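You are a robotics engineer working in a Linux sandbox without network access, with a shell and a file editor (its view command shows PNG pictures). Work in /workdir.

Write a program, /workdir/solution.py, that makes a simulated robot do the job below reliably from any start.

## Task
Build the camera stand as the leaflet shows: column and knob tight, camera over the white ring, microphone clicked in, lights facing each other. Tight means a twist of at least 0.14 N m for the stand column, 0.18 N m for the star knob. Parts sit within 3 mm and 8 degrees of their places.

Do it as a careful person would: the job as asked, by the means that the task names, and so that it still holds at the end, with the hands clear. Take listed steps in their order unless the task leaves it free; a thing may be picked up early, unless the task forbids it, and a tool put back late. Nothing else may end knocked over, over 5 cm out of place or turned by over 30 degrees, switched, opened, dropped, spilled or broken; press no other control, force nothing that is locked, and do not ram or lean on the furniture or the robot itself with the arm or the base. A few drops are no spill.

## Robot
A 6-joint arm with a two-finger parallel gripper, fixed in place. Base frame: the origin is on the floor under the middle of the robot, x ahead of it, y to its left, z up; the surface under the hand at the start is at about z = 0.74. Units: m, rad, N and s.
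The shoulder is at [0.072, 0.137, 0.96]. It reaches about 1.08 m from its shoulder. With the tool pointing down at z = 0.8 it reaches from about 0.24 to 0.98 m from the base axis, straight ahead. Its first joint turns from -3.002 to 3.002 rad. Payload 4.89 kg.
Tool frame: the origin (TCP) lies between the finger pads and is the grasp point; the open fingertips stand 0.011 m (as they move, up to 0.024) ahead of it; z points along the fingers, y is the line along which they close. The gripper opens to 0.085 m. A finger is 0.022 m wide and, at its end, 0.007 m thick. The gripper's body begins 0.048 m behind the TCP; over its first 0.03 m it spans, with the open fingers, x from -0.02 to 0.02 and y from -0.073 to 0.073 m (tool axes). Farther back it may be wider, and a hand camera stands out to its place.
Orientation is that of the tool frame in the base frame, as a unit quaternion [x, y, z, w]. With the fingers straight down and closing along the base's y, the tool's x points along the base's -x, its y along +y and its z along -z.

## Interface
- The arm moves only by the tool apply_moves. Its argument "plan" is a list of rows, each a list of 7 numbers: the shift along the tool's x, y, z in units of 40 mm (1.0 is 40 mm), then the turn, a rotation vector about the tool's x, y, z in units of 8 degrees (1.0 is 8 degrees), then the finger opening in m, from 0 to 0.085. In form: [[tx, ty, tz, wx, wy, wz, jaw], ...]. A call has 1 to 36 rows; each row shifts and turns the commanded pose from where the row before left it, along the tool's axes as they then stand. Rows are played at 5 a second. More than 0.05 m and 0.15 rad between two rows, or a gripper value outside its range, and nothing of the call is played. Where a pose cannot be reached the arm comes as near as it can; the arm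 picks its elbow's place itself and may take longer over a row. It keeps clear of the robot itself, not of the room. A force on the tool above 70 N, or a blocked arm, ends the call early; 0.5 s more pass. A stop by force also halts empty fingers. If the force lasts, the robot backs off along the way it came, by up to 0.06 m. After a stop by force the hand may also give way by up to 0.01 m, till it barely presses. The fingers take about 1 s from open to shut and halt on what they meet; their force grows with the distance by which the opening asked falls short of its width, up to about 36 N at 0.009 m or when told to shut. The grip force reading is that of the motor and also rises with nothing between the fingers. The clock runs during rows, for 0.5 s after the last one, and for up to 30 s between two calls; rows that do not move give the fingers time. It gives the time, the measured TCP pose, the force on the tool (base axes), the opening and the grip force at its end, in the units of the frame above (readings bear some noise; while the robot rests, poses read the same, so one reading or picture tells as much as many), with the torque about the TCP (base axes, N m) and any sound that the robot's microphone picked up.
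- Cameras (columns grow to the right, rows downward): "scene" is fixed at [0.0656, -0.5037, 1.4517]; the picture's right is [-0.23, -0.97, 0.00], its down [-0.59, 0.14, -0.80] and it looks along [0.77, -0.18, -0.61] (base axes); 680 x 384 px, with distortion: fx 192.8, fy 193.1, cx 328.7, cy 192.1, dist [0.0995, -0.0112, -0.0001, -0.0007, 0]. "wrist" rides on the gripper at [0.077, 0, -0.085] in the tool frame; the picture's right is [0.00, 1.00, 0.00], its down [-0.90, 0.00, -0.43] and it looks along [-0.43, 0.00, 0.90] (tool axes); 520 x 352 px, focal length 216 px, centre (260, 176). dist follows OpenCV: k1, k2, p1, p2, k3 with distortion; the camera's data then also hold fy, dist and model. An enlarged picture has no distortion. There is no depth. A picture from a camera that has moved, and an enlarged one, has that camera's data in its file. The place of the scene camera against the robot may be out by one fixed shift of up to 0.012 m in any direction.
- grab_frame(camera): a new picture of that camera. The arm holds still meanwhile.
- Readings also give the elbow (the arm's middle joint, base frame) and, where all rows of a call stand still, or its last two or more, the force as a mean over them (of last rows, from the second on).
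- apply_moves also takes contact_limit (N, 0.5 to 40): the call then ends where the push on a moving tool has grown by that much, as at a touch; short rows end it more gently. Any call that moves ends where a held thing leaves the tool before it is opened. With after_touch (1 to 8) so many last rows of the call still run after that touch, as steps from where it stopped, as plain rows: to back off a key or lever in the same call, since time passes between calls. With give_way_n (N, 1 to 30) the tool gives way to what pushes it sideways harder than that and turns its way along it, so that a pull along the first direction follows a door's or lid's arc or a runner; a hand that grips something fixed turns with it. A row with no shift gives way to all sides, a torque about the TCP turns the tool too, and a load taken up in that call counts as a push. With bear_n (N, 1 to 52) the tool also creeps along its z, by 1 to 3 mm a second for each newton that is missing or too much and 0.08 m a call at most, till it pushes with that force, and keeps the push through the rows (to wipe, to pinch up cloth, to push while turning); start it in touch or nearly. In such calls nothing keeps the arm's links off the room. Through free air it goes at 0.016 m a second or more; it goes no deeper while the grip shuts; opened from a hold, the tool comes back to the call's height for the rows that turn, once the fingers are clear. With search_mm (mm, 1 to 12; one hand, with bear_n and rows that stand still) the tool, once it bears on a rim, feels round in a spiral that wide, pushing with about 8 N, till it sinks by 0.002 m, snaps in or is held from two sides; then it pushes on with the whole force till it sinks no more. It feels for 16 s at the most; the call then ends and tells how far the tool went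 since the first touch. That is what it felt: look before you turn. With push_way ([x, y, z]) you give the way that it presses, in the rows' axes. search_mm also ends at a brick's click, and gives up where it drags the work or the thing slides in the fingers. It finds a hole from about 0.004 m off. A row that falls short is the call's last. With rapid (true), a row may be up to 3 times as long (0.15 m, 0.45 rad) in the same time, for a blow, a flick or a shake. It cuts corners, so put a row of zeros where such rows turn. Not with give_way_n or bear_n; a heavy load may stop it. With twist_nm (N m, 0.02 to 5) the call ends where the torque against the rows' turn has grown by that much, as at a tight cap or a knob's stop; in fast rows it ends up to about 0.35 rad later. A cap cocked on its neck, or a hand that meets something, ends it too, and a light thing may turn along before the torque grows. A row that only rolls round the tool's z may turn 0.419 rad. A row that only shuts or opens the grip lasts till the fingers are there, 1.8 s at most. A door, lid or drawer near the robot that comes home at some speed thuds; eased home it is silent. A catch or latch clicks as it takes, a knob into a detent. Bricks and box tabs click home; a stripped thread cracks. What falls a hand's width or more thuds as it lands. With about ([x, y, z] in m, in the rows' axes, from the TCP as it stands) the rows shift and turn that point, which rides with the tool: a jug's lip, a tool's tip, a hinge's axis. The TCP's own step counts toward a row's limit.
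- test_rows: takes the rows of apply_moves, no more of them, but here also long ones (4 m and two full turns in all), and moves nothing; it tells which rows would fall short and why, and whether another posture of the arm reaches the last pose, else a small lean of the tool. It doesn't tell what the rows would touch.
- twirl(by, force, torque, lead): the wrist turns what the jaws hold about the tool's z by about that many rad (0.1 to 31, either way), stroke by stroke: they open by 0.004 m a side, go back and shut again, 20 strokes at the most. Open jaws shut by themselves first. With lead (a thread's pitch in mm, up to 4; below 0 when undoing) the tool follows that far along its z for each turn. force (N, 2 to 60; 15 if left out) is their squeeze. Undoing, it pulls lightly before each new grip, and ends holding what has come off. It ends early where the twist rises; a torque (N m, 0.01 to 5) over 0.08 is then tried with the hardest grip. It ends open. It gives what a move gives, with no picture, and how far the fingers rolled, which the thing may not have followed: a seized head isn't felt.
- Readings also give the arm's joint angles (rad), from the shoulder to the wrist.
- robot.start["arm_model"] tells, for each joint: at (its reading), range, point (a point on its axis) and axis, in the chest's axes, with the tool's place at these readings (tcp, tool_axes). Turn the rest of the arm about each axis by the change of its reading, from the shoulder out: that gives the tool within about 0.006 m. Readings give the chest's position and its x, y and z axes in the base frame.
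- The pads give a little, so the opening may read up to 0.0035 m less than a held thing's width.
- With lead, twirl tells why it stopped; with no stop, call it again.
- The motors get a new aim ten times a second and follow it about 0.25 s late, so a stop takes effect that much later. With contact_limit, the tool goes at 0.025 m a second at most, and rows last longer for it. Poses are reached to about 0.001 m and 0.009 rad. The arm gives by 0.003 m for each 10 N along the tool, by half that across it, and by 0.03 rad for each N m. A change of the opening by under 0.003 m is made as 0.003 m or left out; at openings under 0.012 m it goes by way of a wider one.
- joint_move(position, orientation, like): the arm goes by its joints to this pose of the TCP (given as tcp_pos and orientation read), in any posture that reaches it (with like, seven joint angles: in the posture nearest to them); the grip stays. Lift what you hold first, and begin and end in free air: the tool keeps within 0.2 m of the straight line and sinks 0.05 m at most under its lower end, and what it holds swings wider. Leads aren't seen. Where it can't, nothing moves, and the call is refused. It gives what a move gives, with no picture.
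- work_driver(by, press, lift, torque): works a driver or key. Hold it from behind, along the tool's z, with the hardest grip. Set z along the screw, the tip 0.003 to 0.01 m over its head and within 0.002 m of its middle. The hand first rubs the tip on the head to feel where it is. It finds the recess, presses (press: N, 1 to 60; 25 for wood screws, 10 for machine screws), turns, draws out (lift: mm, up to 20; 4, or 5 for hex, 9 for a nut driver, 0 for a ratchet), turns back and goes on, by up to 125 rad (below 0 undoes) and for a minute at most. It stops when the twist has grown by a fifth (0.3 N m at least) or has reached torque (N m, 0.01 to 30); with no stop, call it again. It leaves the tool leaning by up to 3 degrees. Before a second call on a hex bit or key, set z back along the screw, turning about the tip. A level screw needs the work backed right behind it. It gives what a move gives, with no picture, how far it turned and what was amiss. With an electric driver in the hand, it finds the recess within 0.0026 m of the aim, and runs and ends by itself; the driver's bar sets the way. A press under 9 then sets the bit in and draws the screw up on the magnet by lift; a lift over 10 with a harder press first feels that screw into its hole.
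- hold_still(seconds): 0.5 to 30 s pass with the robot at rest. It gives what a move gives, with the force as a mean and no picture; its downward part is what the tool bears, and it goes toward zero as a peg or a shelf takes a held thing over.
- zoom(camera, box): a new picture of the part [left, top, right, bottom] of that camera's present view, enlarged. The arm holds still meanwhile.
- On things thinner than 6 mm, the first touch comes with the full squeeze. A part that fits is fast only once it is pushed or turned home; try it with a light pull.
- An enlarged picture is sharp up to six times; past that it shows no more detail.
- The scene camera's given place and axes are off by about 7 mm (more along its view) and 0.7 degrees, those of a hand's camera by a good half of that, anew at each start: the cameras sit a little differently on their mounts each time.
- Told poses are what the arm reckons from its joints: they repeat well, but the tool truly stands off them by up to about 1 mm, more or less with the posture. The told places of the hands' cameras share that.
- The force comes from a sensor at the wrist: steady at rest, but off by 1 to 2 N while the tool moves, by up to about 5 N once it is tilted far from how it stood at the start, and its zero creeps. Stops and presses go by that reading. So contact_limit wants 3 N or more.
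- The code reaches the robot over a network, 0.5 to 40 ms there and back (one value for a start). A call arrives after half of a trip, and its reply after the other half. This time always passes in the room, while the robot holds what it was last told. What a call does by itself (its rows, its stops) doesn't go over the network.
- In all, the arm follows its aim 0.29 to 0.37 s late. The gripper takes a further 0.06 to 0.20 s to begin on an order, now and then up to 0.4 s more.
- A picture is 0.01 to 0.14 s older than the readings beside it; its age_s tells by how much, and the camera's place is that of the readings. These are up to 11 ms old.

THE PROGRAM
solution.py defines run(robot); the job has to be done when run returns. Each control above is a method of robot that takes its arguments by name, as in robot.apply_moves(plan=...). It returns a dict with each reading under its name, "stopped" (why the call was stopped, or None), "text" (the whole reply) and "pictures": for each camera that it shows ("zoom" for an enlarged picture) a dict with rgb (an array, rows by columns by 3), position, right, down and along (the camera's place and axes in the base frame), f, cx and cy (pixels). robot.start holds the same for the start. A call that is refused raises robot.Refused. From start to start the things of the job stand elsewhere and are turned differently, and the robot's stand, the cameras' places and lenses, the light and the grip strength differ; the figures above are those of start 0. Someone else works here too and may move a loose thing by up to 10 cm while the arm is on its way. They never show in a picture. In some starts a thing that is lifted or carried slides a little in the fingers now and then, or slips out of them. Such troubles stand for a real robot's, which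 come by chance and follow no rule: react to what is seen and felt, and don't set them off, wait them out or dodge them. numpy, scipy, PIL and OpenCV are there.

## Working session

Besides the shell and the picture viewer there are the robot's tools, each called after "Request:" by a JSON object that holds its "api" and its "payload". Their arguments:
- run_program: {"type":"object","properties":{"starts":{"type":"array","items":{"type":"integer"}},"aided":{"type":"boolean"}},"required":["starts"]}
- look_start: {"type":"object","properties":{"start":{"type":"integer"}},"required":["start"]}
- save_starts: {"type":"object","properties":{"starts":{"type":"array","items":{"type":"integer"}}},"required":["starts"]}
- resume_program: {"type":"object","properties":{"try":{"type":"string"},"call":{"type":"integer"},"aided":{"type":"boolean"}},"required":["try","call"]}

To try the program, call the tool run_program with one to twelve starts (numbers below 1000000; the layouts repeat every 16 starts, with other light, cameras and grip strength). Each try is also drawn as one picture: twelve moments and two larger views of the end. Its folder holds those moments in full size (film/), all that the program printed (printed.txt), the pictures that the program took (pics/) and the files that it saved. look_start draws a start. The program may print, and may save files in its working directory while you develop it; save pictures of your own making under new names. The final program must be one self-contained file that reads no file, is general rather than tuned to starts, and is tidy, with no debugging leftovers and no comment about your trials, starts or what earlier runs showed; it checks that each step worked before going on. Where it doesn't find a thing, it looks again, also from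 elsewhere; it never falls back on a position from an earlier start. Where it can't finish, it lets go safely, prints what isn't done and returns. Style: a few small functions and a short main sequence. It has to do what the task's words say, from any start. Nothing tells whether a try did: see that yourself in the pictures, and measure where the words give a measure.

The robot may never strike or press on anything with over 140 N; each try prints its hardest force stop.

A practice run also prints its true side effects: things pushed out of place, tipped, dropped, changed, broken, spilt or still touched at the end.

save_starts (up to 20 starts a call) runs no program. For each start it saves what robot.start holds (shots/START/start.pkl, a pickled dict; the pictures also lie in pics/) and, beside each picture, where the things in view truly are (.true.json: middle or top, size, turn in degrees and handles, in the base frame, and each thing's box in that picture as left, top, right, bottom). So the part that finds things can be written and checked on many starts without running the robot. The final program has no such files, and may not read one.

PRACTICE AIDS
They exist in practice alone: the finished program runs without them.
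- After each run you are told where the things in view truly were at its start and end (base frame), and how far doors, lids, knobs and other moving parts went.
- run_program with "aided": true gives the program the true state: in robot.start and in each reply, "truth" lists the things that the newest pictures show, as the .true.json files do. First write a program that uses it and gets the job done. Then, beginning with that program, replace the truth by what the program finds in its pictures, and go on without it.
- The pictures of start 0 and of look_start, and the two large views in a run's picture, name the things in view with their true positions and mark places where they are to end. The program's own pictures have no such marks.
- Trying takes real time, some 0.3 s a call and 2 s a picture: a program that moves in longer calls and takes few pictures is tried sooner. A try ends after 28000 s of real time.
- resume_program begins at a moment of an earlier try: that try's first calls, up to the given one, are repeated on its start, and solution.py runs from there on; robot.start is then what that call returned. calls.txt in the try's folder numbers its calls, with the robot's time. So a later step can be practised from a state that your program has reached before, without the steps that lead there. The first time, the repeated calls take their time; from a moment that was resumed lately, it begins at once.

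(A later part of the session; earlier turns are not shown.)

```bash
cd /workdir; cat src/d_view.py src/e_find.py
```

```text
# ---------------------------------------------------------------- pictures and fitting

def paint_match(rgb):
    """How well colours agree with each paint, from 0 to 1; the last axis runs over the paints."""
    red, green, blue = np.moveaxis(rgb, -1, 0)
    bright, anything = rgb.max(-1), np.ones(red.shape, np.float32)
    chroma = (bright - rgb.min(-1)) / (bright + 20)
    hue = (green - blue) / (np.abs(red - blue) + 5)
    warm = ramp(chroma, 0.25, 0.42) * (red > green) * (red > blue)
    return np.stack([anything,
                     ramp(bright, 105, 70) * ramp(chroma, 0.4, 0.25),
                     warm * ramp(hue, 0.22, 0.13),
                     warm * ramp(hue, 0.1, 0.18) * ramp(hue, 0.55, 0.45),
                     warm * ramp(hue, 0.45, 0.55),
                     ramp(bright, 60, 100) * ramp(chroma, 0.35, 0.22),
                     anything], -1)


def unhidden(points, eye, things, beyond=0.0):
    """Which points the eye sees past these (shape, pose) pairs."""
    shows = np.ones(len(points), bool)
    for shape, pose in things:
        back = inverse(pose)
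        shows[shows] = ~shape.hides(carry(back, points[shows]), carry(back, eye), beyond)
    return shows


class View:
    """A picture of the wrist camera, with the hand as it stood."""
    mount_error = np.eye(4)

    def __init__(self, picture, jaw):
        self.rgb = cv2.GaussianBlur(picture["rgb"].astype(np.float32), (0, 0), 0.7)
        self.told = shift(picture["position"])
        self.told[:3, :3] = Rotation.from_matrix(np.array([picture[k] for k in ("right", "down", "along")]).T).as_matrix()
        self.focal, self.centre = picture["f"], np.array([picture["cx"], picture["cy"]]) - 0.5
        self.tool = self.told @ inverse(CAMERA_MOUNT)
        self.hand, self.held = hand_shape(jaw), []

    @property
    def pose(self):
        return self.told @ View.mount_error

    def project(self, points):
        local = carry(inverse(self.pose), points)
        depth = np.maximum(local[..., 2], 0.01)
        return local[..., :2] / depth[..., None] * self.focal + self.centre, depth

    def contains(self, pixels, margin=2):
        return ((pixels > margin) & (pixels < np.array(self.rgb.shape[1::-1]) - 1 - margin)).all(-1)

    def sees(self, points, others):
        eye = self.pose[:3, 3]
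        return (self.contains(self.project(points)[0], 4) & unhidden(points, eye, [(self.hand, self.tool), *self.held]) &
                unhidden(points, eye, others, 2.5 * MM))

    def free_of_hand(self):
        """A mask of the pixels that the fingers don't cover."""
        mask = np.zeros(self.rgb.shape[:2], np.uint8)
        mask[3:-3, 3:-3] = 1
        for centre, half in zip(self.hand.centres[1:], self.hand.halves[1:]):
            corners = carry(self.tool, centre + (half + 2 * MM) * grid(*[[-1, 1]] * 3))
            cv2.fillConvexPoly(mask, cv2.convexHull(self.project(corners)[0].astype(np.int32)), 0)
        return mask

    def colours(self, pixels):
        return cv2.remap(self.rgb, pixels.astype(np.float32), None, cv2.INTER_LINEAR, borderMode=cv2.BORDER_REPLICATE)


SAMPLES, EDGE_ERROR = 16, 0.25 * MM
Edges = namedtuple("Edges", "points pulls offsets strength pixel groups")


def measure_edges(shape, pose, view, reach, others=()):
    """Looks across each visible edge of a model for edges in the picture that suit its paint."""
    eye = view.pose[:3, 3]
    pixel, depth = view.project(carry(pose, shape.middle))
    if not view.contains(pixel, -view.focal * shape.radius / depth):
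        return None
    points, tangents, normals, paints, groups = shape.outline(carry(inverse(pose), eye))
    points, tangents, normals = carry(pose, points), tangents @ pose[:3, :3].T, normals @ pose[:3, :3].T
    shows = view.sees(points, others)
    if shows.sum() < 6:
        return None
    points, tangents, normals, paints, groups = (a[shows] for a in (points, tangents, normals, paints, groups))
    pixels = view.project(points)[0]
    along = unit(view.project(points + tangents * MM)[0] - pixels)
    across = along[:, ::-1] * [1, -1]
    gain = ((view.project(points + normals * 0.1 * MM)[0] - pixels) * across).sum(1) / (0.1 * MM)
    across, pixel = across * np.sign(gain)[:, None], 1 / np.abs(gain)
    stride = max(1.0, reach / np.median(pixel) / 25)
    count = int(np.clip(reach / np.median(pixel) / stride, 3, 25))
    steps = np.arange(-count - 3, count + 4) * stride
    line = pixels[:, None] + steps[:, None] * across[:, None]
    profile = sum(view.colours(line + k * along[:, None]) for k in (-2, -1, 0, 1, 2)) / 5
    change = (profile[:, 2:] - profile[:, :-2]) / (profile[:, 2:] + profile[:, :-2] + 60).mean(-1, keepdims=True)
    polarity = np.select([np.isin(paints, (BLACK, DARK)), paints == WHITE], [1, -1], 0)[:, None]
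    slope = np.where(polarity != 0, np.maximum(change.mean(-1) * polarity, 0), length(change) / 1.7)
    before, here, after = slope[:, 1:-3], slope[:, 2:-2], slope[:, 3:-1]
    inside = np.take_along_axis(paint_match(profile[:, :-6]), paints[:, None, None], -1)[..., 0]
    strength = (here >= before) * (here > after) * here ** 2 / (here ** 2 + 0.025 ** 2) * inside
    fraction = np.clip((after - before) / (2 * (2 * here - before - after) + 1e-9), -0.5, 0.5)
    offsets = (steps[3:-3] + fraction * stride) * pixel[:, None]
    return Edges(points, normals, offsets, strength * (0.6 + 0.4 * ramp(here, 0, 0.15)), pixel * stride, groups)


def balance(groups):
    """Weights that keep long edges from outvoting short ones."""
    weights = 1 / np.sqrt(np.bincount(groups)[groups])
    return weights / weights.sum()


def pull(edges, moved, width):
    """For each model edge: the offset of the picture's edge that it is drawn to, and the weight of that."""
    width = np.maximum(width, 0.9 * edges.pixel)[:, None]
    weights = edges.strength * np.exp(-0.5 * ((edges.offsets - moved[:, None]) / width) ** 2)
    precision = SAMPLES * balance(edges.groups) / np.maximum(EDGE_ERROR, 0.9 * edges.pixel) ** 2
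    return (weights * edges.offsets).sum(1) / (weights.sum(1) + 1e-9), weights.max(1) * precision


def solve(found, jacobians, slack, drift, reach):
    """Annealed least squares over the edges of several views, with a prior that undoes the drift so far."""
    step, prior = np.zeros(len(slack)), np.diag(1 / np.square(slack))
    for width in np.geomspace(reach * 0.6, max(reach / 5, EDGE_ERROR), 7):
        matrix, vector = prior.copy(), -prior @ drift
        for edges, jacobian in zip(found, jacobians):
            offsets, weights = pull(edges, jacobian @ step, width)
            matrix += jacobian.T @ (jacobian * weights[:, None])
            vector += jacobian.T @ (weights * offsets)
        step = np.linalg.solve(matrix, vector)
    return step


def rigid_jacobian(edges, centre, axes=np.eye(3)):
    """How the edges move with a shift along and a turn about axes through the centre."""
    return np.hstack([edges.pulls @ axes, np.cross(edges.points - centre, edges.pulls) @ axes])


def agreement(shape, pose, views, others=(), width=0.6 * MM, few=12):
    """The share of a model's visible edges that the pictures bear out; it falls where only a few are visible."""
    found = [e for e in (measure_edges(shape, pose, v, 3 * width, others) for v in views) if e]
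    if not found:
        return 0.0
    support = np.concatenate([(e.strength * np.exp(-0.5 * (e.offsets / np.maximum(width, e.pixel)[:, None]) ** 2)).max(1)
                              for e in found])
    return support @ balance(np.concatenate([e.groups for e in found])) * len(support) / (len(support) + few)


def colour_agreement(shape, pose, views, others=()):
    """How well the colours inside a model's outline suit its paints, the worst paint counting most."""
    inner = (shape.centres[:, None] + shape.halves[:, None] * grid(*[[-0.6, 0, 0.6]] * 3)).reshape(-1, 3)
    totals = np.ones((2, HIDDEN + 1))
    for view in views:
        eye = carry(inverse(pose), view.pose[:3, 3])
        enter, leave = shape.pierce(eye + 0 * inner, unit(inner - eye))
        enter[leave < enter] = 9
        points, paints = carry(pose, eye + unit(inner - eye) * enter.min(1)[:, None]), shape.paints[enter.argmin(1)]
        shows = view.sees(points, others) & (paints != HIDDEN)
        match = paint_match(view.colours(view.project(points)[0][None])[0])[shows, paints[shows]]
        totals += [np.bincount(paints[shows], weights, HIDDEN + 1) for weights in (match, None)]
    return (totals[0] / totals[1]).min()


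def fit(shape, pose, views, slack, reach, others=(), axes=np.eye(3), centre=None):
    """Moves a model onto the pictures' edges. slack: the spread of its pose along and about the given axes.

    The outline may also look a little too wide or narrow all round, which must not be taken for nearness.
    """
    drift, centre = np.zeros(7), shape.middle if centre is None else centre
    while True:
        found = [e for e in (measure_edges(shape, pose, v, reach, others) for v in views) if e]
        point = carry(pose, centre)
        jacobians = [np.column_stack([rigid_jacobian(e, point, axes), np.ones(len(e.points))]) for e in found]
        step = solve(found, jacobians, [*slack, 0.15 * MM], drift, reach)
        pose = shift(axes @ step[:3]) @ turn_about(point, axes @ step[3:6]) @ pose
        drift[:6] += step[:6]
        if reach < 1.3 * MM:
            return pose
        reach *= 0.55


def calibrate(shape, pose, views):
    """Finds how the camera sits on its mount from pictures, taken from all sides, of a thing that lies on the table."""
    slack, drift = [0.02, 0.02, 1e-5, 1e-4, 1e-4, 0.05] + [8 * MM] * 3 + [0.015] * 3, np.zeros(12)
    for reach in np.array([14, 10, 7, 4, 2.5, 1.5, 1.2]) * MM:
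        seen = [(e, v.pose) for e, v in ((measure_edges(shape, pose, v, reach), v) for v in views) if e]
        jacobians = [np.hstack([rigid_jacobian(e, pose[:3, 3]), -rigid_jacobian(e, eye[:3, 3], eye[:3, :3])])
                     for e, eye in seen]
        step = solve([e for e, _ in seen], jacobians, slack, drift, reach)
        pose, drift = shift(step[:3]) @ turn_about(pose[:3, 3], step[3:6]) @ pose, drift + step
        View.mount_error = View.mount_error @ shift(step[6:9]) @ turn(step[9:])
    return pose


# ---------------------------------------------------------------- finding things

CELL, LAYER, LAYERS, HEADINGS = 2.5 * MM, 8 * MM, 17, 8
SLABS = (BASE, POST_BOARD, MIC_BOARD)
FURNITURE = (*SLABS, LEAFLET)


class Thing:
    """A kind of thing at a pose; it unpacks to (shape, pose)."""

    def __init__(self, kind, pose):
        self.kind, self.shape, self.pose, self.score = kind, kind.shape, pose, 0.0

    def __iter__(self):
        return iter((self.shape, self.pose))

    @property
    def middle(self):
        return carry(self.pose, self.shape.middle)

    def skin(self, count=120):
        """Points spread over the surface."""
        points = self.shape.skin
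        return carry(self.pose, points[::len(points) // count + 1])

    def distance(self, points):
        return self.shape.distance(carry(inverse(self.pose), points))


def resting(shape, up, yaw=0.0):
    """The pose in which a shape rests on the plane z = 0, over the origin, with this side up."""
    pose = turn(yaw * Z) @ turn(np.pi * X if up[2] < -0.99 else swing(up, Z)) @ shift(-shape.middle)
    return shift(-carry(pose, shape.skin)[:, 2].min() * Z) @ pose


class Volume:
    """The space over the table in level layers; each cell tells which edges and paints the pictures show there."""

    def __init__(self, views, centre, reach):
        xs, ys = (np.arange(c - r, c + r, CELL) for c, r in zip(centre, reach))
        self.corner = np.array([xs[0], ys[0], TABLE])
        self.cells = np.zeros((HEADINGS + HIDDEN, LAYERS, len(xs), len(ys)), np.uint16)
        angles = np.arange(HEADINGS, dtype=np.float32)[:, None, None] * np.float32(np.pi / HEADINGS)
        sources = [(v, v.free_of_hand(), cv2.GaussianBlur(v.rgb, (0, 0), v.focal * CELL / (v.pose[2, 3] - TABLE) / 4))
                   for v in views]
        for layer in range(LAYERS):
            points = grid(xs, ys, [TABLE + layer * LAYER]).reshape(len(xs), len(ys), 3)
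            total, count = np.zeros(self.cells[:, 0].shape, np.float32), np.full(points.shape[:2], 0.3, np.float32)
            for view, free, rgb in sources:
                pixels = view.project(points)[0].astype(np.float32)
                seen = cv2.remap(free, pixels, None, cv2.INTER_NEAREST)
                left, top, wide, high = cv2.boundingRect(seen)
                if min(wide, high) < 3:
                    continue
                part = np.s_[..., top:top + high, left:left + wide]
                flat = cv2.remap(rgb, pixels[part[1:]], None, cv2.INTER_LINEAR)
                along, across = (g / (flat.mean(-1, keepdims=True) + 30) for g in np.gradient(flat, axis=(0, 1)))
                oriented = ((along ** 2 - across ** 2).mean(-1) * np.cos(2 * angles) +
                            2 * (along * across).mean(-1) * np.sin(2 * angles))
                energy = (along ** 2 + across ** 2).mean(-1) + 0.04 ** 2
                paints = np.moveaxis(paint_match(flat), -1, 0)
                total[part] += np.concatenate([np.maximum(oriented / energy, 0), paints]) * seen[part]
                count += seen
            self.cells[:, layer] = 255 * total / count

    def mean(self, lookups, floors, size):
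        """The mean of the cells at these (channel, layer, x, y) offsets, for every place on each floor."""
        total = np.zeros((floors, *size), np.uint16)
        for channel, layer, x, y in lookups.tolist():
            total += self.cells[channel, layer:layer + floors, x:x + size[0], y:y + size[1]]
        return total * np.float32(1 / 255 / len(lookups))

    def match(self, pose, outline, floors, count):
        """How well an outline in a resting pose suits each place; yields the best scores with their poses."""
        points, tangents, normals, paints = outline
        points, tangents, normals = carry(pose, points), tangents @ pose[:3, :3].T, normals @ pose[:3, :3].T
        headings = np.round((np.arctan2(tangents[:, 1], tangents[:, 0]) / np.pi + 0.5) * HEADINGS) % HEADINGS
        inside = points - 3.5 * MM * unit(normals * [1, 1, 0])
        low = np.append(np.round(points[:, :2].min(0) / CELL - 2) * CELL, 0)
        edges, painted = (np.column_stack([channels, np.round((p - low)[:, [2, 0, 1]] / [LAYER, CELL, CELL])]).astype(int)
                          for channels, p in ((headings, points), (HEADINGS + paints, inside)))
        size = self.cells.shape[2:] - edges[:, 2:].max(0) - 2
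        score = self.mean(edges, floors, size)
        coloured = painted[np.isin(paints, (BLACK, RED, ORANGE, BRASS))]
        if len(coloured):
            score *= 0.15 + self.mean(coloured[:16], floors, size)
        best = score.max(0)
        for _ in range(count):
            _, value, _, (y, x) = cv2.minMaxLoc(best)
            yield value, shift(self.corner - low + [x * CELL, y * CELL, score[:, x, y].argmax() * LAYER]) @ pose
            cv2.circle(best, (y, x), 8, 0, -1)

    def candidates(self, kind, up, floors):
        """Yields the likely poses of a kind of thing with this side up, the best first."""
        found, shape, rest = [], kind.shape, resting(kind.shape, up)
        sides = [shape.outline(carry(inverse(rest), eye)) for eye in grid([-1, 1], [-1, 1], [4])]
        *outline, groups = (np.concatenate(column) for column in zip(*sides))
        keep = np.flatnonzero((np.abs(outline[1] @ up) < 0.92) & (carry(rest, outline[0])[:, 2] < (LAYERS - floors) * LAYER))
        keep = np.random.default_rng(0).choice(keep, min(len(keep), 64), False, balance(groups[keep]))
        spins = kind.spins if abs(up[2]) > 0.99 else 1
        yaws = np.arange(0, 2 * np.pi / spins - 1e-6, min(8 * MM / shape.radius, 15 * DEG))
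        for yaw in yaws:
            found += self.match(turn(yaw * Z) @ rest, [column[keep] for column in outline], floors, 2 + 24 // len(yaws))
        chosen = []
        for _, pose in sorted(found, key=lambda entry: -entry[0])[:100]:
            if not any(alike(kind, pose, other) for other in chosen):
                chosen.append(pose)
                yield pose


def blackness(views, points):
    """For a block of points in space: the share of the pictures that show black there."""
    total, count = 0, 0.5
    for view in views:
        free = view.free_of_hand().astype(np.float32)
        layers = np.dstack([paint_match(view.rgb)[..., BLACK] * free, free])
        shown = cv2.remap(layers, view.project(points)[0].astype(np.float32), None, cv2.INTER_NEAREST)
        total, count = total + shown[..., 0], count + shown[..., 1]
    return total / count


def black_rods(views, middle, span, known):
    """Yields the middles and directions of the blackest rods in the space round a place, whichever way they point."""
    cell, size, low = 5 * MM, (150, 240, 52), np.array([*(middle[:2] - [0.34, 0.6]), TABLE])
    points = low + cell * grid(*map(np.arange, size))
    black = blackness(views, points.reshape(size[0], -1, 3)).ravel().astype(float) ** 3 + 1e-9
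    dark = np.flatnonzero(black > 0.05)
    for thing in known:
        black[dark[thing.distance(points[dark]) < 4 * MM]] = 0
    one, other = np.random.default_rng(0).choice(points, (2, 200000), p=black ** 2 / (black ** 2).sum())
    middles, ways = (one + other) / 2, unit(other - one)
    rods = middles[:, None] + ways[:, None] * np.linspace(-span / 2, span / 2, 24)[:, None]
    scores = map_coordinates(black.reshape(size), ((rods - low) / cell).T, order=1).mean(0) * (length(other - one) > 0.04)
    for _ in range(2):
        best = scores.argmax()
        yield middles[best], ways[best]
        scores[(length(middles - middles[best]) < 0.08) & (np.abs(ways @ ways[best]) > 0.95)] = 0


def propped_arms(views, middle, known):
    """Yields likely poses of the camera arm, also where it leans steeply on something."""
    shape = ARM.shape
    for centre, way in black_rods(views, middle, (shape.high - shape.low)[1], known):
        near = sorted(views, key=lambda view: -view.sees(centre + np.arange(-4, 5)[:, None] * 0.025 * way, []).sum())[:6]
        tried = []
        for end, roll in product((1, -1), range(0, 360, 30)):
            pose = shift(centre) @ turn(swing(Y, end * way)) @ turn(roll * DEG * Y) @ shift(-shape.middle * Y - 7 * MM * Z)
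            tried.append(fit(shape, pose, near, [8 * MM] * 3 + [0.2] * 3, 20 * MM, known))
        yield from sorted(tried, key=lambda pose: -agreement(shape, pose, near, known, MM))[:3]


def alike(kind, a, b):
    apart = length(carry(a, kind.shape.middle) - carry(b, kind.shape.middle))
    angle = length(swing(a[:3, 2], b[:3, 2]) if kind.spins > 1 else rotation_between(a, b))
    return apart < 12 * MM and angle < 25 * DEG


def overlap(a, b, depth=3 * MM):
    if length(a.middle - b.middle) > a.shape.radius + b.shape.radius:
        return False
    return min(one.distance(np.vstack([other.skin(), carry(other.pose, other.shape.centres)])).min()
               for one, other in ((a, b), (b, a))) < -depth


def heights(points, things):
    """How high points are over the table, a board or the base."""
    floor = np.full(len(points), TABLE)
    for slab in (thing for thing in things if thing.kind in SLABS):
        half = slab.shape.halves[0]
        floor[(np.abs(carry(inverse(slab.pose), points)[:, :2]) < half[:2] - 4 * MM).all(1)] = TABLE + 2 * half[2]
    return points[:, 2] - floor


def settle(kind, pose, views, known, tilt=0.15):
    """Fits a roughly placed thing, which may not sink into what it lies on, and scores it."""
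    near = [other for other in known if other.distance(carry(pose, kind.shape.middle)) < 0.1 + kind.shape.radius]
    flat, free = [5 * MM, 5 * MM, 1e-5, 1e-4, 1e-4, 0.05], [3 * MM] * 3 + [tilt, tilt, 0.15]
    thing = Thing(kind, fit(kind.shape, pose, views, flat if kind in FURNITURE else free, 7 * MM, near))
    if kind not in FURNITURE and heights(thing.skin(), near).min() < -3 * MM:
        grounded = shift(-heights(Thing(kind, pose).skin(), near).min() * Z) @ pose
        thing.pose = fit(kind.shape, grounded, views, flat, 7 * MM, near)
    thing.score = (agreement(*thing, views, near, 0.8 * MM, 600 * kind.shape.radius) *
                   (0.6 + 0.4 * colour_agreement(*thing, views, near)))
    return thing


def levelled(thing):
    """The thing's pose, tipped onto the nearest of its sides."""
    up = thing.pose[2, :3]
    sides = [Z, -Z, unit(up * [1, 1, 0])] if thing.kind.spins > 4 else [X, Y, Z, -X, -Y, -Z]
    return turn_about(thing.middle, swing(thing.pose[:3, :3] @ max(sides, key=up.dot), Z)) @ thing.pose


def polish(thing, views, known):
    """Tries a thing tipped, rolled, flipped and slid along its length, and returns what suits the pictures best."""
    kind, pose, middle = thing.kind, thing.pose, thing.shape.middle
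    tip = min(6 * MM / kind.shape.radius, 0.35)
    tips = [turn_about(thing.middle, tip * turn(k * 60 * DEG * Z)[:3, 0]) @ pose for k in range(6)]
    flips = [pose @ turn_about(middle, np.pi * axis) for axis in (X, Y, Z) if kind not in (COLLAR, WASHER, WEIGHT, POST)]
    flips += [pose @ turn_about(kind.shape.centres[1], np.pi * X)] if kind in (COLUMN, KNOB, CUBE, LIGHT) else []
    rolls = [pose @ turn_about(7 * MM * Z, angle * DEG * Y) for angle in (-90, -40, -20, 20, 40, 90, 180) if kind is ARM]
    slides = [pose @ shift(step * MM * Z) for step in (-8, 8)]
    tried = [settle(kind, guess, views, known) for guess in [pose, *tips, *rolls, *slides, *flips]]
    best = max(tried, key=lambda t: t.score + 0.02 * t.pose[2, 2] + 0.01 * (t is tried[0]))
    level = max((settle(kind, levelled(t), views, known, 1e-4) for t in (best, thing)), key=lambda t: t.score)
    return level if level.score > best.score - 0.025 else best


def find(kind, volume, views, known, hints=(), doubted=()):
    """The things of this kind that the pictures bear out, apart from the known ones, the best first."""
    fixed = kind in FURNITURE
    solid = [thing for thing in known if kind is not BASE and (fixed or thing.kind not in (POST_BOARD, MIC_BOARD))]
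    usual, *unusual = (volume.candidates(kind, up, 1 if fixed else 3) for up in [*kind.rests, *kind.slants])
    sources = [(hints, len(hints), 0.2 if kind is POST else 0.1), (usual, 8, 0.08), *[(poses, 3, 0) for poses in unusual]]
    tried = []
    for poses, count, bonus in sources:
        free = (pose for pose in poses if not any(overlap(Thing(kind, pose), other, (7 if other.kind in SLABS else 3) * MM)
                                                  for other in solid))
        for pose in islice(free, count):
            thing = settle(kind, pose, views, known)
            if not any(overlap(thing, other) for other in solid):
                doubts = sum(other.kind is kind and alike(kind, thing.pose, other.pose) for other in doubted)
                tried.append((thing.score + bonus - 0.15 * doubts, thing))
    return [thing for _, thing in sorted(tried, key=lambda entry: -entry[0])]
```

```bash
cd /workdir; cat src/f_arm.py src/g_plan.py
```

```text
# ---------------------------------------------------------------- the arm

SHOULDER = np.array([0.06, 0, 0.96])
UPPER_ARM, FOREARM, SIDE_OFFSET, WRIST_LINK, TOOL_LENGTH = 0.425, 0.392, 0.1333, 0.1, 0.242
DOWN = turn(np.pi * Y)


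def wrist_axes(position, pointing):
    """The wrist centre, the arm's forward and sideways directions and the axis of the second wrist joint."""
    wrist = position - TOOL_LENGTH * pointing - SHOULDER
    heading = np.arctan2(wrist[..., 1], wrist[..., 0]) - np.arcsin(np.minimum(SIDE_OFFSET / length(wrist[..., :2]), 1))
    forward = np.stack([np.cos(heading), np.sin(heading), 0 * heading], -1)
    sideways = np.cross(Z, forward)
    return wrist + SHOULDER, forward, sideways, unit(np.cross(pointing, sideways))


def posture(poses):
    """For tool poses: the room left to the joints' limits (rad), the last joint's angle, and the wrist's and elbow's places."""
    pointing = poses[..., :3, 2]
    wrist, forward, sideways, axis = wrist_axes(poses[..., :3, 3], pointing)
    knuckle = wrist - WRIST_LINK * axis
    out, up = ((knuckle - SHOULDER) * forward).sum(-1), knuckle[..., 2] - SHOULDER[2]
    cosine = (out ** 2 + up ** 2 - UPPER_ARM ** 2 - FOREARM ** 2) / (2 * UPPER_ARM * FOREARM)
    bend = np.arccos(np.clip(cosine, -1, 1))
    lift = np.arctan2(out, up) - np.arctan2(FOREARM * np.sin(bend), UPPER_ARM + FOREARM * np.cos(bend))
    pitch = lift + bend - np.arctan2(-axis[..., 2], (axis * forward).sum(-1))
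    roll = np.arctan2((poses[..., :3, 1] * axis).sum(-1), -(poses[..., :3, 0] * axis).sum(-1))
    room = np.min([bend - 0.25, 2.6 - bend, 3.0 - np.abs(roll), pitch + 0.2, 3.6 - pitch,
                   1.15 - np.abs(np.arcsin(np.clip((pointing * sideways).sum(-1), -1, 1)))], 0)
    elbow = SHOULDER + UPPER_ARM * (np.sin(lift)[..., None] * forward + np.cos(lift)[..., None] * Z)
    return room, roll, np.stack([wrist, knuckle, knuckle - SIDE_OFFSET * sideways, elbow], -2)


def glide(start, end, stride=0.035, swerve=0.11):
    """Poses on a straight line after start up to end; the last joint turns the way that keeps it within its range."""
    rolls = posture(np.array([start, end]))[1]
    count = int(max(length(end[:3, 3] - start[:3, 3]) / stride,
                    (length(swing(start[:3, 2], end[:3, 2])) + abs(rolls[1] - rolls[0])) / swerve)) + 1
    share = np.arange(1, count + 1)[:, None] / count
    position = start[:3, 3] + share * (end[:3, 3] - start[:3, 3])
    pointing = Rotation.from_rotvec(share * swing(start[:3, 2], end[:3, 2])).apply(start[:3, 2].copy())
    axis, roll = wrist_axes(position, pointing)[3], rolls[0] + share * (rolls[1] - rolls[0])
    closing = np.sin(roll) * axis + np.cos(roll) * np.cross(axis, pointing)
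    poses = np.tile(np.eye(4), (count, 1, 1))
    poses[:, :3] = np.stack([np.cross(closing, pointing), closing, pointing, position], -1)
    return poses


class Arm:
    """The robot, driven by absolute poses. aim is the pose that it was last told, pose the one that it reads."""

    def __init__(self, robot):
        self.robot, self.jaw, self.sounds = robot, 0.085, ""
        self.note(robot.start)
        self.aim = self.pose

    def note(self, reply):
        self.reply, self.width = reply, reply["grip_width"]
        self.force = np.array(reply.get("mean force", reply["force"]))
        self.pose = shift(reply["tcp_pos"]) @ turn(Rotation.from_quat(reply["orientation"]).as_rotvec())
        self.height = self.pose[2, 3]
        self.sounds += str(reply.get("heard", ""))
        return reply

    def rows(self, poses):
        rows = []
        for here, there in zip([self.aim, *poses], poses):
            step, spin = (inverse(here) @ there)[:3, 3], rotation_between(here, there)
            count = int(max(length(step) / 0.049, length(spin) / 0.148)) + 1
            for k in range(count):
                local = turn(-spin * k / count)[:3, :3] @ step
                rows.append([*(local / count / 0.04).tolist(), *(spin / count / (8 * DEG)).tolist(), self.jaw])
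        return rows

    def still(self, count):
        return [[0.0] * 6 + [self.jaw]] * count

    def follow(self, poses, **options):
        """Goes through the poses; tells whether it got to the last one without being stopped."""
        rows = self.rows(poses) + self.still(2)
        for first in range(0, len(rows), 36):
            if self.note(self.robot.apply_moves(plan=rows[first:first + 36], **options))["stopped"]:
                self.aim = self.pose
                return False
        self.aim = poses[-1]
        return True

    def travel(self, poses):
        """Moves through free air, where the reading also corrects the reckoned aim."""
        arrived = self.follow(poses)
        miss = self.pose[:3, 3] - self.aim[:3, 3]
        share = 1.0 if length(miss) > 2.5 * MM else 0.3
        self.aim = shift(share * miss) @ self.aim @ turn(share * rotation_between(self.aim, self.pose))
        return arrived

    def trim(self, goal, point):
        """The arm moves in steps of a millimetre: finds the step that puts a point of the tool frame nearest to its goal."""
        for _ in range(4):
            miss = (carry(self.pose, point) - carry(goal, point)) * [1, 1, 0]
            if length(miss) > 0.55 * MM:
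                self.follow([shift(-0.6 * miss) @ self.aim])

    def sink(self, height, force, stride=2.5 * MM):
        """Goes slowly straight down to this height, unless it is borne with this force before; tells whether it got there."""
        drops = np.arange(self.height - height, 0, -stride)[::-1]
        return not len(drops) or self.follow([shift(-drop * Z) @ self.aim for drop in drops], contact_limit=force)

    def press(self, force, **options):
        """Bears straight down with this force and eases off again."""
        self.note(self.robot.apply_moves(plan=self.still(20), bear_n=force, push_way=(-self.pose[2, :3]).tolist(), **options))
        self.aim = shift(-0.2 * MM * force * Z) @ self.pose
        log('pressed', self.force)
        self.ease_off()

    def ease_off(self):
        self.follow([shift((self.pose - self.aim)[2, 3] * Z) @ self.aim])

    def set_jaw(self, opening):
        self.jaw = float(np.clip(opening, 0, 0.085))
        self.note(self.robot.apply_moves(plan=self.still(4)))

    def picture(self, point, radius):
        """A picture of the wrist camera, enlarged around a point."""
        lens = self.robot.start["pictures"]["wrist"]
        size = np.array(lens["rgb"].shape[1::-1], float)
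        local = carry(inverse(self.pose @ CAMERA_MOUNT @ View.mount_error), point)
        middle = local[:2] / local[2] * lens["f"] + [lens["cx"], lens["cy"]]
        half = size / 2 * np.clip(lens["f"] * radius * length(local) / local[2] ** 2 / (size[1] / 2), 1 / 6, 0.9)
        middle = np.clip(middle, half, size - half)
        window = [*(middle - half).tolist(), *(middle + half).tolist()]
        return View(self.robot.zoom(camera="wrist", box=window)["pictures"]["zoom"], self.width)


def viewpoints(point, eye, count=24):
    """Tool poses whose camera stands at the eye and sees the point clear of the fingers, rolled all round."""
    sight = shift(eye) @ turn(swing(-Z, unit(point - eye))) @ DOWN
    return np.array([sight @ turn(k * 2 * np.pi / count * Z) @ turn(12 * DEG * Y) @ shift(-CAMERA_MOUNT[:3, 3])
                     for k in range(count)])


# ---------------------------------------------------------------- planning

HOME = np.array([0.55, -0.1, 1.05])
FINGER_BALLS = ([(x, 3.75, -z, 4) for x in (-7, 0, 7) for z in (4, 11, 19, 27, 34)] +
                [(x, y, 0, 0) for x in (-11, 11) for y in (0, 7.5)] +
                [(s * x, y, -z, r) for s in (1, -1) for x, y, z, r in ((5, 7, 17, 7), (4, 11, 32, 9), (7, 19, 53, 14))])
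BODY_BALLS = [(0, 45, -70, 24), (0, 18, -68, 20), (0, 0, -67, 20), (80, 20, -104, 30), (50, 10, -118, 28),
              (0, 5, -104, 44), (0, 5, -140, 46), (0, 5, -185, 48)]


def hand_balls(jaw):
    """Rows of x, y, z and radius that fill the hand at this opening."""
    fingers = np.array(FINGER_BALLS) * MM + [0, jaw / 2, fingertip(jaw), 0]
    side = np.vstack([fingers, np.array(BODY_BALLS) * MM])
    return np.vstack([side, side * [1, -1, 1, 1]])


def gaps(points, radii, things):
    """For each set of balls: the least gap between them and the things."""
    gap = np.full(points.shape[:-1], 0.2)
    for thing in things:
        local = carry(inverse(thing.pose), points)
        near = (np.abs(local - thing.shape.middle) < (thing.shape.high - thing.shape.low) / 2 + (radii + 0.03)[:, None]).all(-1)
        gap[near] = np.minimum(gap[near], thing.shape.distance(local[near]))
    return (gap - radii).min(-1)


def clearance(tools, balls, things):
    """How far the balls, which ride on the tool, and the arm's links keep from the things."""
    joints = posture(tools)[2]
    forearm = joints[:, 2:3] + np.array([0.2, 0.4, 0.6])[:, None] * (joints[:, 3:] - joints[:, 2:3])
    points = np.concatenate([carry(tools, balls[:, :3]), joints[:, :3], forearm], 1)
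    return gaps(points, np.append(balls[:, 3], [0.07] * 6), things)


Grip = namedtuple("Grip", "poses width cost firm")


@cache
def grips_of(kind):
    """The ways to hold a kind of thing: tool poses in its frame, one for each of its spins that look the same."""
    grips = []
    for hold, lean, depth in ((h, a * DEG, d) for h in kind.holds for a in h.leans for d in (1, 3.5, 6, 10, 15)):
        width = hold.width * MM
        pose = shift([0, hold.along * MM, hold.height * MM]) @ turn(hold.yaw * DEG * Z) @ turn(hold.roll * DEG * X)
        pose = pose @ DOWN @ turn(lean * Y) @ shift((depth * MM - fingertip(width)) * Z)
        balls = hand_balls(width + 10 * MM)
        if depth + 11 * abs(np.cos(lean)) > 5 and (kind.shape.distance(carry(pose, balls[:, :3])) > balls[:, 3]).all():
            grips.append(Grip(kind.turns @ pose, width, 0.3 * (1 - depth / 15) ** 2, hold.firm))
    return grips


def rate(tools, width, things, approach):
    """The cost of gripping or letting go at each tool pose; infinite where the hand doesn't fit or reach."""
    costs = np.full(len(tools), np.inf)
    room = np.minimum(posture(tools)[0], posture(approach(tools))[0])
    good = np.flatnonzero((room > 0.06) & (tools[:, 2, 2] < -0.1) & (np.abs(tools[:, 2, 1]) < 0.82))
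    if len(good):
        tools, wide = tools[good], hand_balls(width + 10 * MM)
        gap = np.minimum(clearance(tools, np.vstack([hand_balls(width), wide]), things),
                         clearance(approach(tools), wide, things))
        tilt = np.arccos(np.clip(-tools[:, 2, 2], -1, 1))
        costs[good] = (tilt ** 2 + 3 * tools[:, 2, 1] ** 2 + 0.6 * ramp(room[good], 0.5, 0) ** 2 +
                       0.25 * ramp(gap, 8 * MM, 1 * MM) + 6 * ramp(gap, 1.2 * MM, -1.5 * MM) + np.where(gap < -1.5 * MM, np.inf, 0))
    return costs


def backed_off(tools, distance=0.055):
    return tools @ shift(-distance * Z)


def raised(rise):
    return lambda tools: shift(rise * Z) @ tools


def ratings(kind, pose, things, approach=backed_off, like=DOWN):
    """For each grip: the least cost of holding a thing at a pose, and the spin for it."""
    grips = grips_of(kind)
    tools, widths = pose @ np.array([grip.poses for grip in grips]), np.array([grip.width for grip in grips])
    costs = np.zeros(tools.shape[:2])
    for width in set(widths):
        costs[widths == width] = rate(tools[widths == width].reshape(-1, 4, 4), width, things, approach).reshape(-1, kind.spins)
    costs += 0.01 * posture(tools)[1] ** 2 + 0.02 * (3 - (tools[..., :3, :3] * like[:3, :3]).sum((-1, -2)))
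    return costs.min(1), costs.argmin(1)


def spare_room(corners, balls, things):
    """By how much a way keeps clearer of the things than it must; near its ends it may be as close as they are."""
    path = np.concatenate([glide(a, b, 0.01, 0.05) for a, b in zip(corners, corners[1:])])
    ends = np.array([corners[0], corners[-1]])
    if posture(path)[0].min() < min(0.03, posture(ends)[0].min() - 0.02):
        return -np.inf
    need = np.min([np.minimum(gap - 1.5 * MM + 0.15 * length(path[:, :3, 3] - end[:3, 3]), 20 * MM)
                   for gap, end in zip(clearance(ends, balls, things), ends)], 0)
    return (clearance(path, balls, things) - need).min()


def way_out(tool, balls, things):
    """A roomier pose that the tool gets to from a tight place in a straight line."""
    directions = [-tool[:3, 2], *unit(grid([-1, 0, 1], [-1, 0, 1], [0.2, 1]))]
    outs = np.array([shift(far * direction) @ tool for far in (0.05, 0.1) for direction in directions])
    spare = np.array([spare_room([tool, out], balls, things) for out in outs])
    return outs[np.argmax(10 * np.minimum(spare, 0) + np.minimum(clearance(outs, balls, things), 0.03))]


def ways(start, goal):
    """Yields the corners of ways between two poses: the straight one, then ever higher ones."""
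    yield [start, goal]
    for rise, (pull, upright) in product((0, 0.04, 0.09, 0.15, 0.22), ((0, 0), (0.15, 0), (0.3, 0.5), (0.5, 1))):
        height = max(start[2, 3], goal[2, 3]) + rise
        over = [shift([*(end[:3, 3] + pull * (HOME - end[:3, 3]))[:2], height]) @ turn(upright * swing(end[:3, 2], -Z)) @
                shift(-end[:3, 3]) @ end for end in (start, goal)]
        yield [start, *over, goal]


def route(start, goal, balls, things):
    """The corners of a clear way for the tool."""
    best, most = None, -6 * MM
    for tight in (False, True):
        for corners in ways(*(way_out(end, balls, things) if tight else end for end in (start, goal))):
            spare = spare_room([start, *corners, goal], balls, things)
            if spare > most:
                best, most = [*corners, goal], spare
            if spare > 0:
                return best
    if best is None:
        raise Trouble("there is no clear way for the hand")
    return best


def free_spots(things, count):
    """Roomy places on the boards and the base, well within reach."""
    xs, ys = np.arange(-75, 76, 25) * MM, np.arange(-60, 61, 20) * MM
    spots = np.vstack([carry(t.pose, grid(xs, ys, [2 * t.shape.halves[0, 2]])) for t in things if t.kind in SLABS])
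    room = np.min([t.distance(spots + rise * Z) + 3 * rise * (t.kind in SLABS) for t in things for rise in (0.03, 0.1)], 0)
    merit, chosen = np.minimum(room, 0.09) - 0.1 * np.abs(length(spots[:, :2]) - 0.62), []
    for spot in spots[np.argsort(-merit)]:
        if all(length(spot - other) > 0.1 for other in chosen):
            chosen.append(spot)
    return chosen[:count]


def stops(kind, ups, things, count):
    """Poses in which a thing may be set down clear of the others, with one of these sides up."""
    poses = np.array([shift(spot) @ resting(kind.shape, up, yaw)
                      for spot, up, yaw in product(free_spots(things, count), ups, np.arange(8) * 45 * DEG)])
    gap = gaps(carry(raised(6 * MM)(poses), kind.shape.skin), np.zeros(len(kind.shape.skin)), things)
    return poses[gap > min(5 * MM, gap.max() - MM)]
```

```bash
cd /workdir; cat src/h_work.py
```

```text
# ---------------------------------------------------------------- looking, taking and setting down

SEARCH_ORDER = [MIC_BOARD, POST_BOARD, LEAFLET, ARM, COLUMN, CUBE, LIGHT, LIGHT, KNOB, MIC, COLLAR, WASHER, WEIGHT, POST, POST]
SIDE_STEPS = [[(-80, 0, 0), (-70, 0, -40), (60, 0, -20), (-50, 0, -90), (0, 0, -80)],
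              [(x, side * 70, z) for x, z in ((-30, -10), (0, -30), (-50, -60)) for side in (1, -1)]]
SURE = 0.4


class Worker:
    """The robot together with what it knows of the table."""

    def __init__(self, robot):
        self.robot, self.arm = robot, Arm(robot)
        self.room = Thing(ROOM, shift([0.65, -0.15, TABLE]))
        self.built, self.lying, self.doubted = [], [], []
        self.held = self.grip_pose = None

    def around(self, *without):
        return [thing for thing in self.built + self.lying if thing not in (self.held, *without)]

    def obstacles(self, *without):
        return [self.room, *self.around(*without)]

    def in_hand(self, tool):
        """A list of what the hand holds, as it would stand with the tool at this pose."""
        return [Thing(self.held.kind, tool @ inverse(self.grip_pose))] if self.held else []

    def balls(self):
        """Balls that fill the hand and what it holds."""
        skins = [thing.skin() for thing in self.in_hand(np.eye(4))]
        return np.vstack([hand_balls(self.arm.width), *[np.column_stack([skin, np.full(len(skin), MM)]) for skin in skins]])

    def go(self, goal):
        """Moves through free air."""
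        for corner in route(self.arm.aim, goal, self.balls(), self.obstacles()):
            if length(corner - self.arm.aim).max() > 1e-3 and not self.arm.travel(glide(self.arm.aim, corner)):
                reason = self.arm.reply["stopped"]
                self.arm.set_jaw(self.arm.jaw)
                self.check_grip()
                raise Lost(f"the arm was stopped on its way: {reason}")
            self.check_grip()

    def check_grip(self):
        if self.held and self.arm.width < 3 * MM:
            name, self.held = self.held.kind.name, None
            self.arm.follow([raised(0.05)(self.arm.aim)], contact_limit=10)
            raise Lost(f"the {name} slipped out of the fingers")

    def picture(self, point, radius):
        view = self.arm.picture(point, radius)
        view.held = self.in_hand(self.arm.pose)
        return view

    def look(self, point, eye, radius, heading=None):
        """A picture of a point from the eye, or from as near to it as the hand can come."""
        like = self.arm.aim if heading is None else turn(heading * DEG * Z) @ DOWN
        tools = np.concatenate([viewpoints(point, eye + pull * (HOME + 0.1 * Z - eye)) for pull in np.arange(6) * 0.1])
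        costs = np.repeat(np.arange(6), len(tools) // 6) + [length(rotation_between(like, tool)) for tool in tools]
        costs += 100 * ((posture(tools)[0] < 0.1) | (clearance(tools, self.balls(), self.obstacles()) < 0.02))
        if costs.min() > 100:
            raise Trouble("there is no place to look from")
        self.go(tools[costs.argmin()])
        return self.picture(point, radius)

    def find_base(self):
        """Finds the base, and with it how the camera sits on the hand; returns the pictures."""
        for side in (-0.15, -0.15, -0.4, 0.15, -0.15):
            View.mount_error = np.eye(4)
            views = [self.look(np.array([0.65, side, TABLE]), np.array([0.5, side + y, 1.2]), 0.3, 0) for y in (0.1, -0.1)]
            base = find(BASE, Volume(views, (0.68, -0.1), (0.42, 0.6)), views, [])[0]
            middle = base.pose[:3, 3]
            if base.score > 0.35:
                views = [self.look(middle, middle + [x, y, 0.36], 0.15, heading)
                         for x, y, heading in ((-0.12, 0, 0), (0, 0.1, 90), (0.05, 0, 180), (0, -0.1, -90))]
                spot = carry(calibrate(*base, views), np.array([*WHITE_RING, 18]) * MM)
                views += [self.look(spot, spot + 0.2 * Z, 0.06, heading) for heading in (-90, 90)]
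                base.pose = calibrate(*base, views)
                scores = [agreement(*base, [view]) for view in views]
                log('calibrated', base.pose[:3, 3], np.array(scores), me())
                if min(scores) > 0.45:
                    self.built, self.room.pose = [base], shift(middle)
                    return views
        raise Trouble("the base is nowhere to be seen")

    def overview(self, attempt=0):
        """Pictures of the whole table, from other places at each attempt."""
        middle, step = self.room.pose[:3, 3], 0.06 * ((attempt + 1) % 3 - 1)
        sides = np.array([0.45, 0.22, 0, -0.22, -0.45]) + step
        views = [self.look(middle + [-0.04, y, 0], middle + [-0.18 + step, 0.9 * y, 0.42], 0.22, 0) for y in sides]
        views += [self.look(middle + [0.17, y, 0], middle + [0.11 - step, 0.9 * y, 0.43], 0.22, 180) for y in sides[::-1]]
        return views + [self.look(middle + [0.4, y, 0.05], middle + [0.05, y / 2, 0.42], 0.3, 180) for y in (0.05, -0.3)]

    def take_stock(self):
        """Finds the base and all parts; the wide pictures refine what is known of the camera."""
        near, wide = self.find_base(), self.overview()
        self.built[0].pose = calibrate(*self.built[0], near + wide)
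        log('recalibrated', me())
        self.identify(wide)

    def identify(self, views, known=()):
        """Finds everything that is neither built in yet nor known."""
        volume = Volume(views, self.room.pose[:2, 3] + [0.1, 0], (0.44, 0.68))
        self.move_built(find(BASE, volume, views, self.built[1:], [self.built[0].pose])[0].pose)
        check('base', self.built[0])
        wanted, before, self.lying = list(SEARCH_ORDER), self.lying, list(known)
        for thing in self.built[1:] + self.lying:
            wanted.remove(thing.kind)
        for kind in wanted:
            boards = [t for t in self.lying if t.kind is POST_BOARD and kind is POST]
            hints = [board.pose @ shift(np.array([*at, 8]) * MM) for board in boards for at in POST_HOLDERS]
            hints += propped_arms(views, self.room.pose[:3, 3], self.around()) if kind is ARM else []
            tried = find(kind, volume, views, self.around(), hints + [t.pose for t in before if t.kind is kind], self.doubted)
            if tried and tried[0].score > 0.25:
                self.lying.append(tried[0] if kind in FURNITURE else polish(tried[0], views, self.around()))
                check('found', self.lying[-1], [round(float(t.score), 2) for t in tried if length(t.middle - self.lying[-1].middle) > .02][:1])

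    def move_built(self, base_pose):
        motion = base_pose @ inverse(self.built[0].pose)
        for thing in self.built:
            thing.pose = motion @ thing.pose

    def close_ups(self, thing, tool, point, radius):
        """Pictures of a thing round a point, from two sides of a tool pose and last from that pose."""
        skin = thing.skin(400)
        near, hand, poses = skin[length(skin - point) < radius], hand_shape(self.arm.width), []
        leaned = [turn_about(point, angle * DEG * unit(np.cross(Z, SHOULDER - point))) @ tool for angle in (0, 10, 20)]
        for offsets in SIDE_STEPS:
            tools = np.array([start @ shift(np.array(offset) * MM) for start in leaned for offset in offsets])
            tools = tools[(posture(tools)[0] > 0.05) & (clearance(tools, self.balls(), self.obstacles()) > 8 * MM)]
            shown = [unhidden(near, (t @ CAMERA_MOUNT)[:3, 3], [(hand, t), *self.in_hand(t), *self.around(thing)], 2.5 * MM)
                     for t in tools]
            poses += [tools[np.argmax(np.mean(shown, 1) - 0.03 * np.arange(len(tools)))]] if shown else []
        views = []
        for pose in [*poses, tool]:
            self.go(pose)
            views.append(self.picture(point, radius))
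        return views

    def inspect(self, thing, tool):
        """Measures a thing from close by, ending at this tool pose."""
        views = self.close_ups(thing, tool, thing.middle, thing.shape.radius + 8 * MM)
        seen = polish(thing, views, self.around(thing))
        check('inspect', seen, (seen.middle - thing.middle) / MM)
        if seen.score < SURE or agreement(*seen, views[-1:], self.around(thing), few=0) < 0.5 * seen.score:
            self.doubted.append(Thing(thing.kind, thing.pose))
            raise Lost(f"the {thing.kind.name} is not where it was")
        thing.pose = seen.pose

    def choose_grip(self, thing, goal, rise):
        """How to take a thing: (grip, spin for taking, spin for setting down, the pose to set it down in first or None)."""
        kind, things, grips = thing.kind, self.obstacles(thing), grips_of(thing.kind)
        own = np.array([grip.cost for grip in grips])
        taking, spins = ratings(kind, thing.pose, things, like=self.arm.aim)
        placing, last_spins = ratings(kind, goal, things, raised(rise))
        placing += [0 if grip.firm else 4 for grip in grips]
        direct = own + taking + placing
        options = [(direct.min(), direct.argmin(), last_spins, None)]
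        for stop in stops(kind, [*kind.rests, *kind.brinks], self.around(thing), 2) if direct.min() > 2.5 else ():
            setting, stop_spins = ratings(kind, stop, things, raised(0.04))
            first, second = own + taking + setting, min((own + setting + placing).min(), 6 - 2 * stop[2, 2])
            if any(stop[2, :3] @ up > 0.99 for up in kind.brinks):
                second = 3.5 - stop[2, 2]
            options.append((first.min() + second + 0.5, first.argmin(), stop_spins, stop))
        cost, index, last_spins, stop = min(options, key=lambda option: option[0])
        if not np.isfinite(cost):
            self.doubted.append(Thing(kind, thing.pose))
            raise Lost(f"the {kind.name} can't be gripped where it lies")
        log('grip', kind.name, round(cost, 2), 'direct', round(direct.min(), 2), 'lean', round(np.arccos(-grips[index].poses[0][2, 2]) / DEG), 'stop', None if stop is None else stop[:3, 2:].T.round(3).tolist())
        return grips[index], spins[index], last_spins[index], stop

    def take(self, thing, goal, rise):
        """Picks a thing up so that it can be put at the goal, setting it down on the way where it has to be gripped anew."""
        for _ in range(4):
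            self.arm.set_jaw(0.085)
            grip, spin, _, _ = self.choose_grip(thing, goal, rise)
            for _ in range(2):
                self.inspect(thing, backed_off(thing.pose @ grip.poses[spin]))
                grip, spin, last_spin, stop = self.choose_grip(thing, goal, rise)
                if length(rotation_between(self.arm.aim, thing.pose @ grip.poses[spin])) < 50 * DEG:
                    break
            self.grasp(thing, grip, spin, last_spin)
            if stop is None:
                return
            self.set_down(stop)
        raise Trouble(f"the {thing.kind.name} could not be brought into the right grip")

    def grasp(self, thing, grip, spin, last_spin):
        """Grips a thing and lifts it; one that hangs askew on the stand is set straight first."""
        tool, arm = thing.pose @ grip.poses[spin], self.arm
        loose = [other for other in self.around(thing) if other.kind not in SLABS]
        openings = grip.width + np.array([20, 16, 13, 10]) * MM
        arm.jaw = next((w for w in openings if clearance(tool[None], hand_balls(w), loose)[0] > 2.5 * MM), openings[-1])
        self.go(backed_off(tool, 0.04))
        if not arm.follow([tool], contact_limit=6) and length(arm.pose[:3, 3] - tool[:3, 3]) > 3 * MM:
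            arm.follow([backed_off(tool)])
            raise Lost(f"the fingers met something on the way to the {thing.kind.name}")
        arm.set_jaw(0)
        log('grasped', arm.width, grip.width, arm.force, (inverse(tool) @ arm.pose)[:3, 3] / MM)
        if not -4 * MM < arm.width - grip.width < 2.5 * MM:
            self.let_go(grip.width)
            raise Lost(f"the fingers missed the {thing.kind.name}")
        miss = inverse(tool) @ arm.pose
        self.held, self.grip_pose = thing, grip.poses[last_spin] @ miss @ shift(-miss[1, 3] * Y)
        if thing.pose[2, 3] > TABLE + 0.06 and thing.pose[2, 2] > 0.9:
            arm.follow([turn_about(thing.pose[:3, 3], swing(thing.pose[:3, 2], Z)) @ arm.aim], contact_limit=12)
        self.lift(grip.poses[spin] @ miss)

    def lift(self, grip_pose):
        """Raises the held thing till it is clear of everything."""
        skin = Thing(self.held.kind, self.arm.pose @ inverse(grip_pose)).skin()
        rise = next((r for r in (0.035, 0.05, 0.07) if gaps(skin + r * Z, np.zeros(len(skin)), self.around()) > 6 * MM), 0.07)
        self.arm.follow([shift(rise * Z) @ self.arm.aim], contact_limit=25)
        self.check_grip()

    def measure_held(self):
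        """Sees how the held thing sits in the fingers. One picture tells little, so only a clear slide is believed."""
        thing, = self.in_hand(self.arm.pose)
        view = self.arm.picture(thing.middle, min(thing.shape.radius + 8 * MM, 0.09))
        centre, axes = carry(self.grip_pose, (fingertip(self.arm.width) - 6 * MM) * Z), view.tool[:3, :3]
        step = min(3 * MM / length(thing.shape.skin - centre).max(), 8 * DEG)
        guesses = [shift(-slide * Z) @ turn_about(carry(thing.pose, centre), pivot * axes[:, 1]) @ thing.pose
                   for slide, pivot in product(np.arange(-3, 16, 3) * MM, np.arange(-35 * DEG, 35 * DEG, step))]
        guesses.sort(key=lambda pose: -agreement(thing.shape, pose, [view], width=1.2 * MM))
        firm, loose = ([slide, 0.5 * MM, slide, 0.007, pivot, 0.007] for slide, pivot in ((0.5 * MM, 0.02), (2 * MM, step)))
        tried = [fit(thing.shape, pose, [view], slack, 3 * MM, (), axes, centre)
                 for pose, slack in [(thing.pose, firm), (thing.pose, loose), *[(guess, loose) for guess in guesses[:10]]]]
        scores = np.array([agreement(thing.shape, pose, [view], width=0.4 * MM) for pose in tried])
        raw = scores.copy()
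        scores[:2] = scores[:2] * [1.15, 1] + [0.09, 0.03]
        seen = Thing(thing.kind, tried[scores.argmax()]); seen.score = raw[scores.argmax()]
        check('held', seen, scores.argmax(), np.r_[raw[:2], raw.max()].round(2), (carry(seen.pose, centre) - carry(thing.pose, centre)) @ axes / MM, rotation_between(thing.pose, seen.pose) @ thing.pose[:3, :3].T @ axes / DEG)
        self.grip_pose = inverse(tried[scores.argmax()]) @ view.tool

    def let_go(self, width=0.0):
        """Opens the fingers a little and draws the hand back."""
        for thing in self.in_hand(self.arm.pose):
            self.held.pose, self.held = thing.pose, None
        self.arm.set_jaw(max(self.arm.width, width) + 14 * MM)
        self.arm.follow([backed_off(self.arm.aim)], contact_limit=12)

    def set_down(self, pose):
        self.go(shift(0.035 * Z) @ pose @ self.grip_pose)
        self.measure_held()
        self.go(shift(0.02 * Z) @ pose @ self.grip_pose)
        self.arm.sink((pose @ self.grip_pose)[2, 3] - 8 * MM, 4)
        log('set down', (self.in_hand(self.arm.pose)[0].pose[:3, 3] - pose[:3, 3]) / MM, self.arm.force)
        self.let_go()

    def put_aside(self):
        """Sets the held thing down in a free place, if need be leaning as it is held."""
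        held, = self.in_hand(self.arm.pose)
        for ups in (held.kind.rests, [held.pose[2, :3]]):
            poses = (stops(held.kind, ups, self.around(), 4)[:, None] @ held.kind.turns).reshape(-1, 4, 4)
            costs = rate(poses @ self.grip_pose, self.arm.width, self.obstacles(), raised(0.04)) - 0.5 * poses[:, 2, 2]
            if np.isfinite(costs.min()):
                return self.set_down(poses[costs.argmin()])
        raise Trouble(f"there is no place to put the {held.kind.name}")
```

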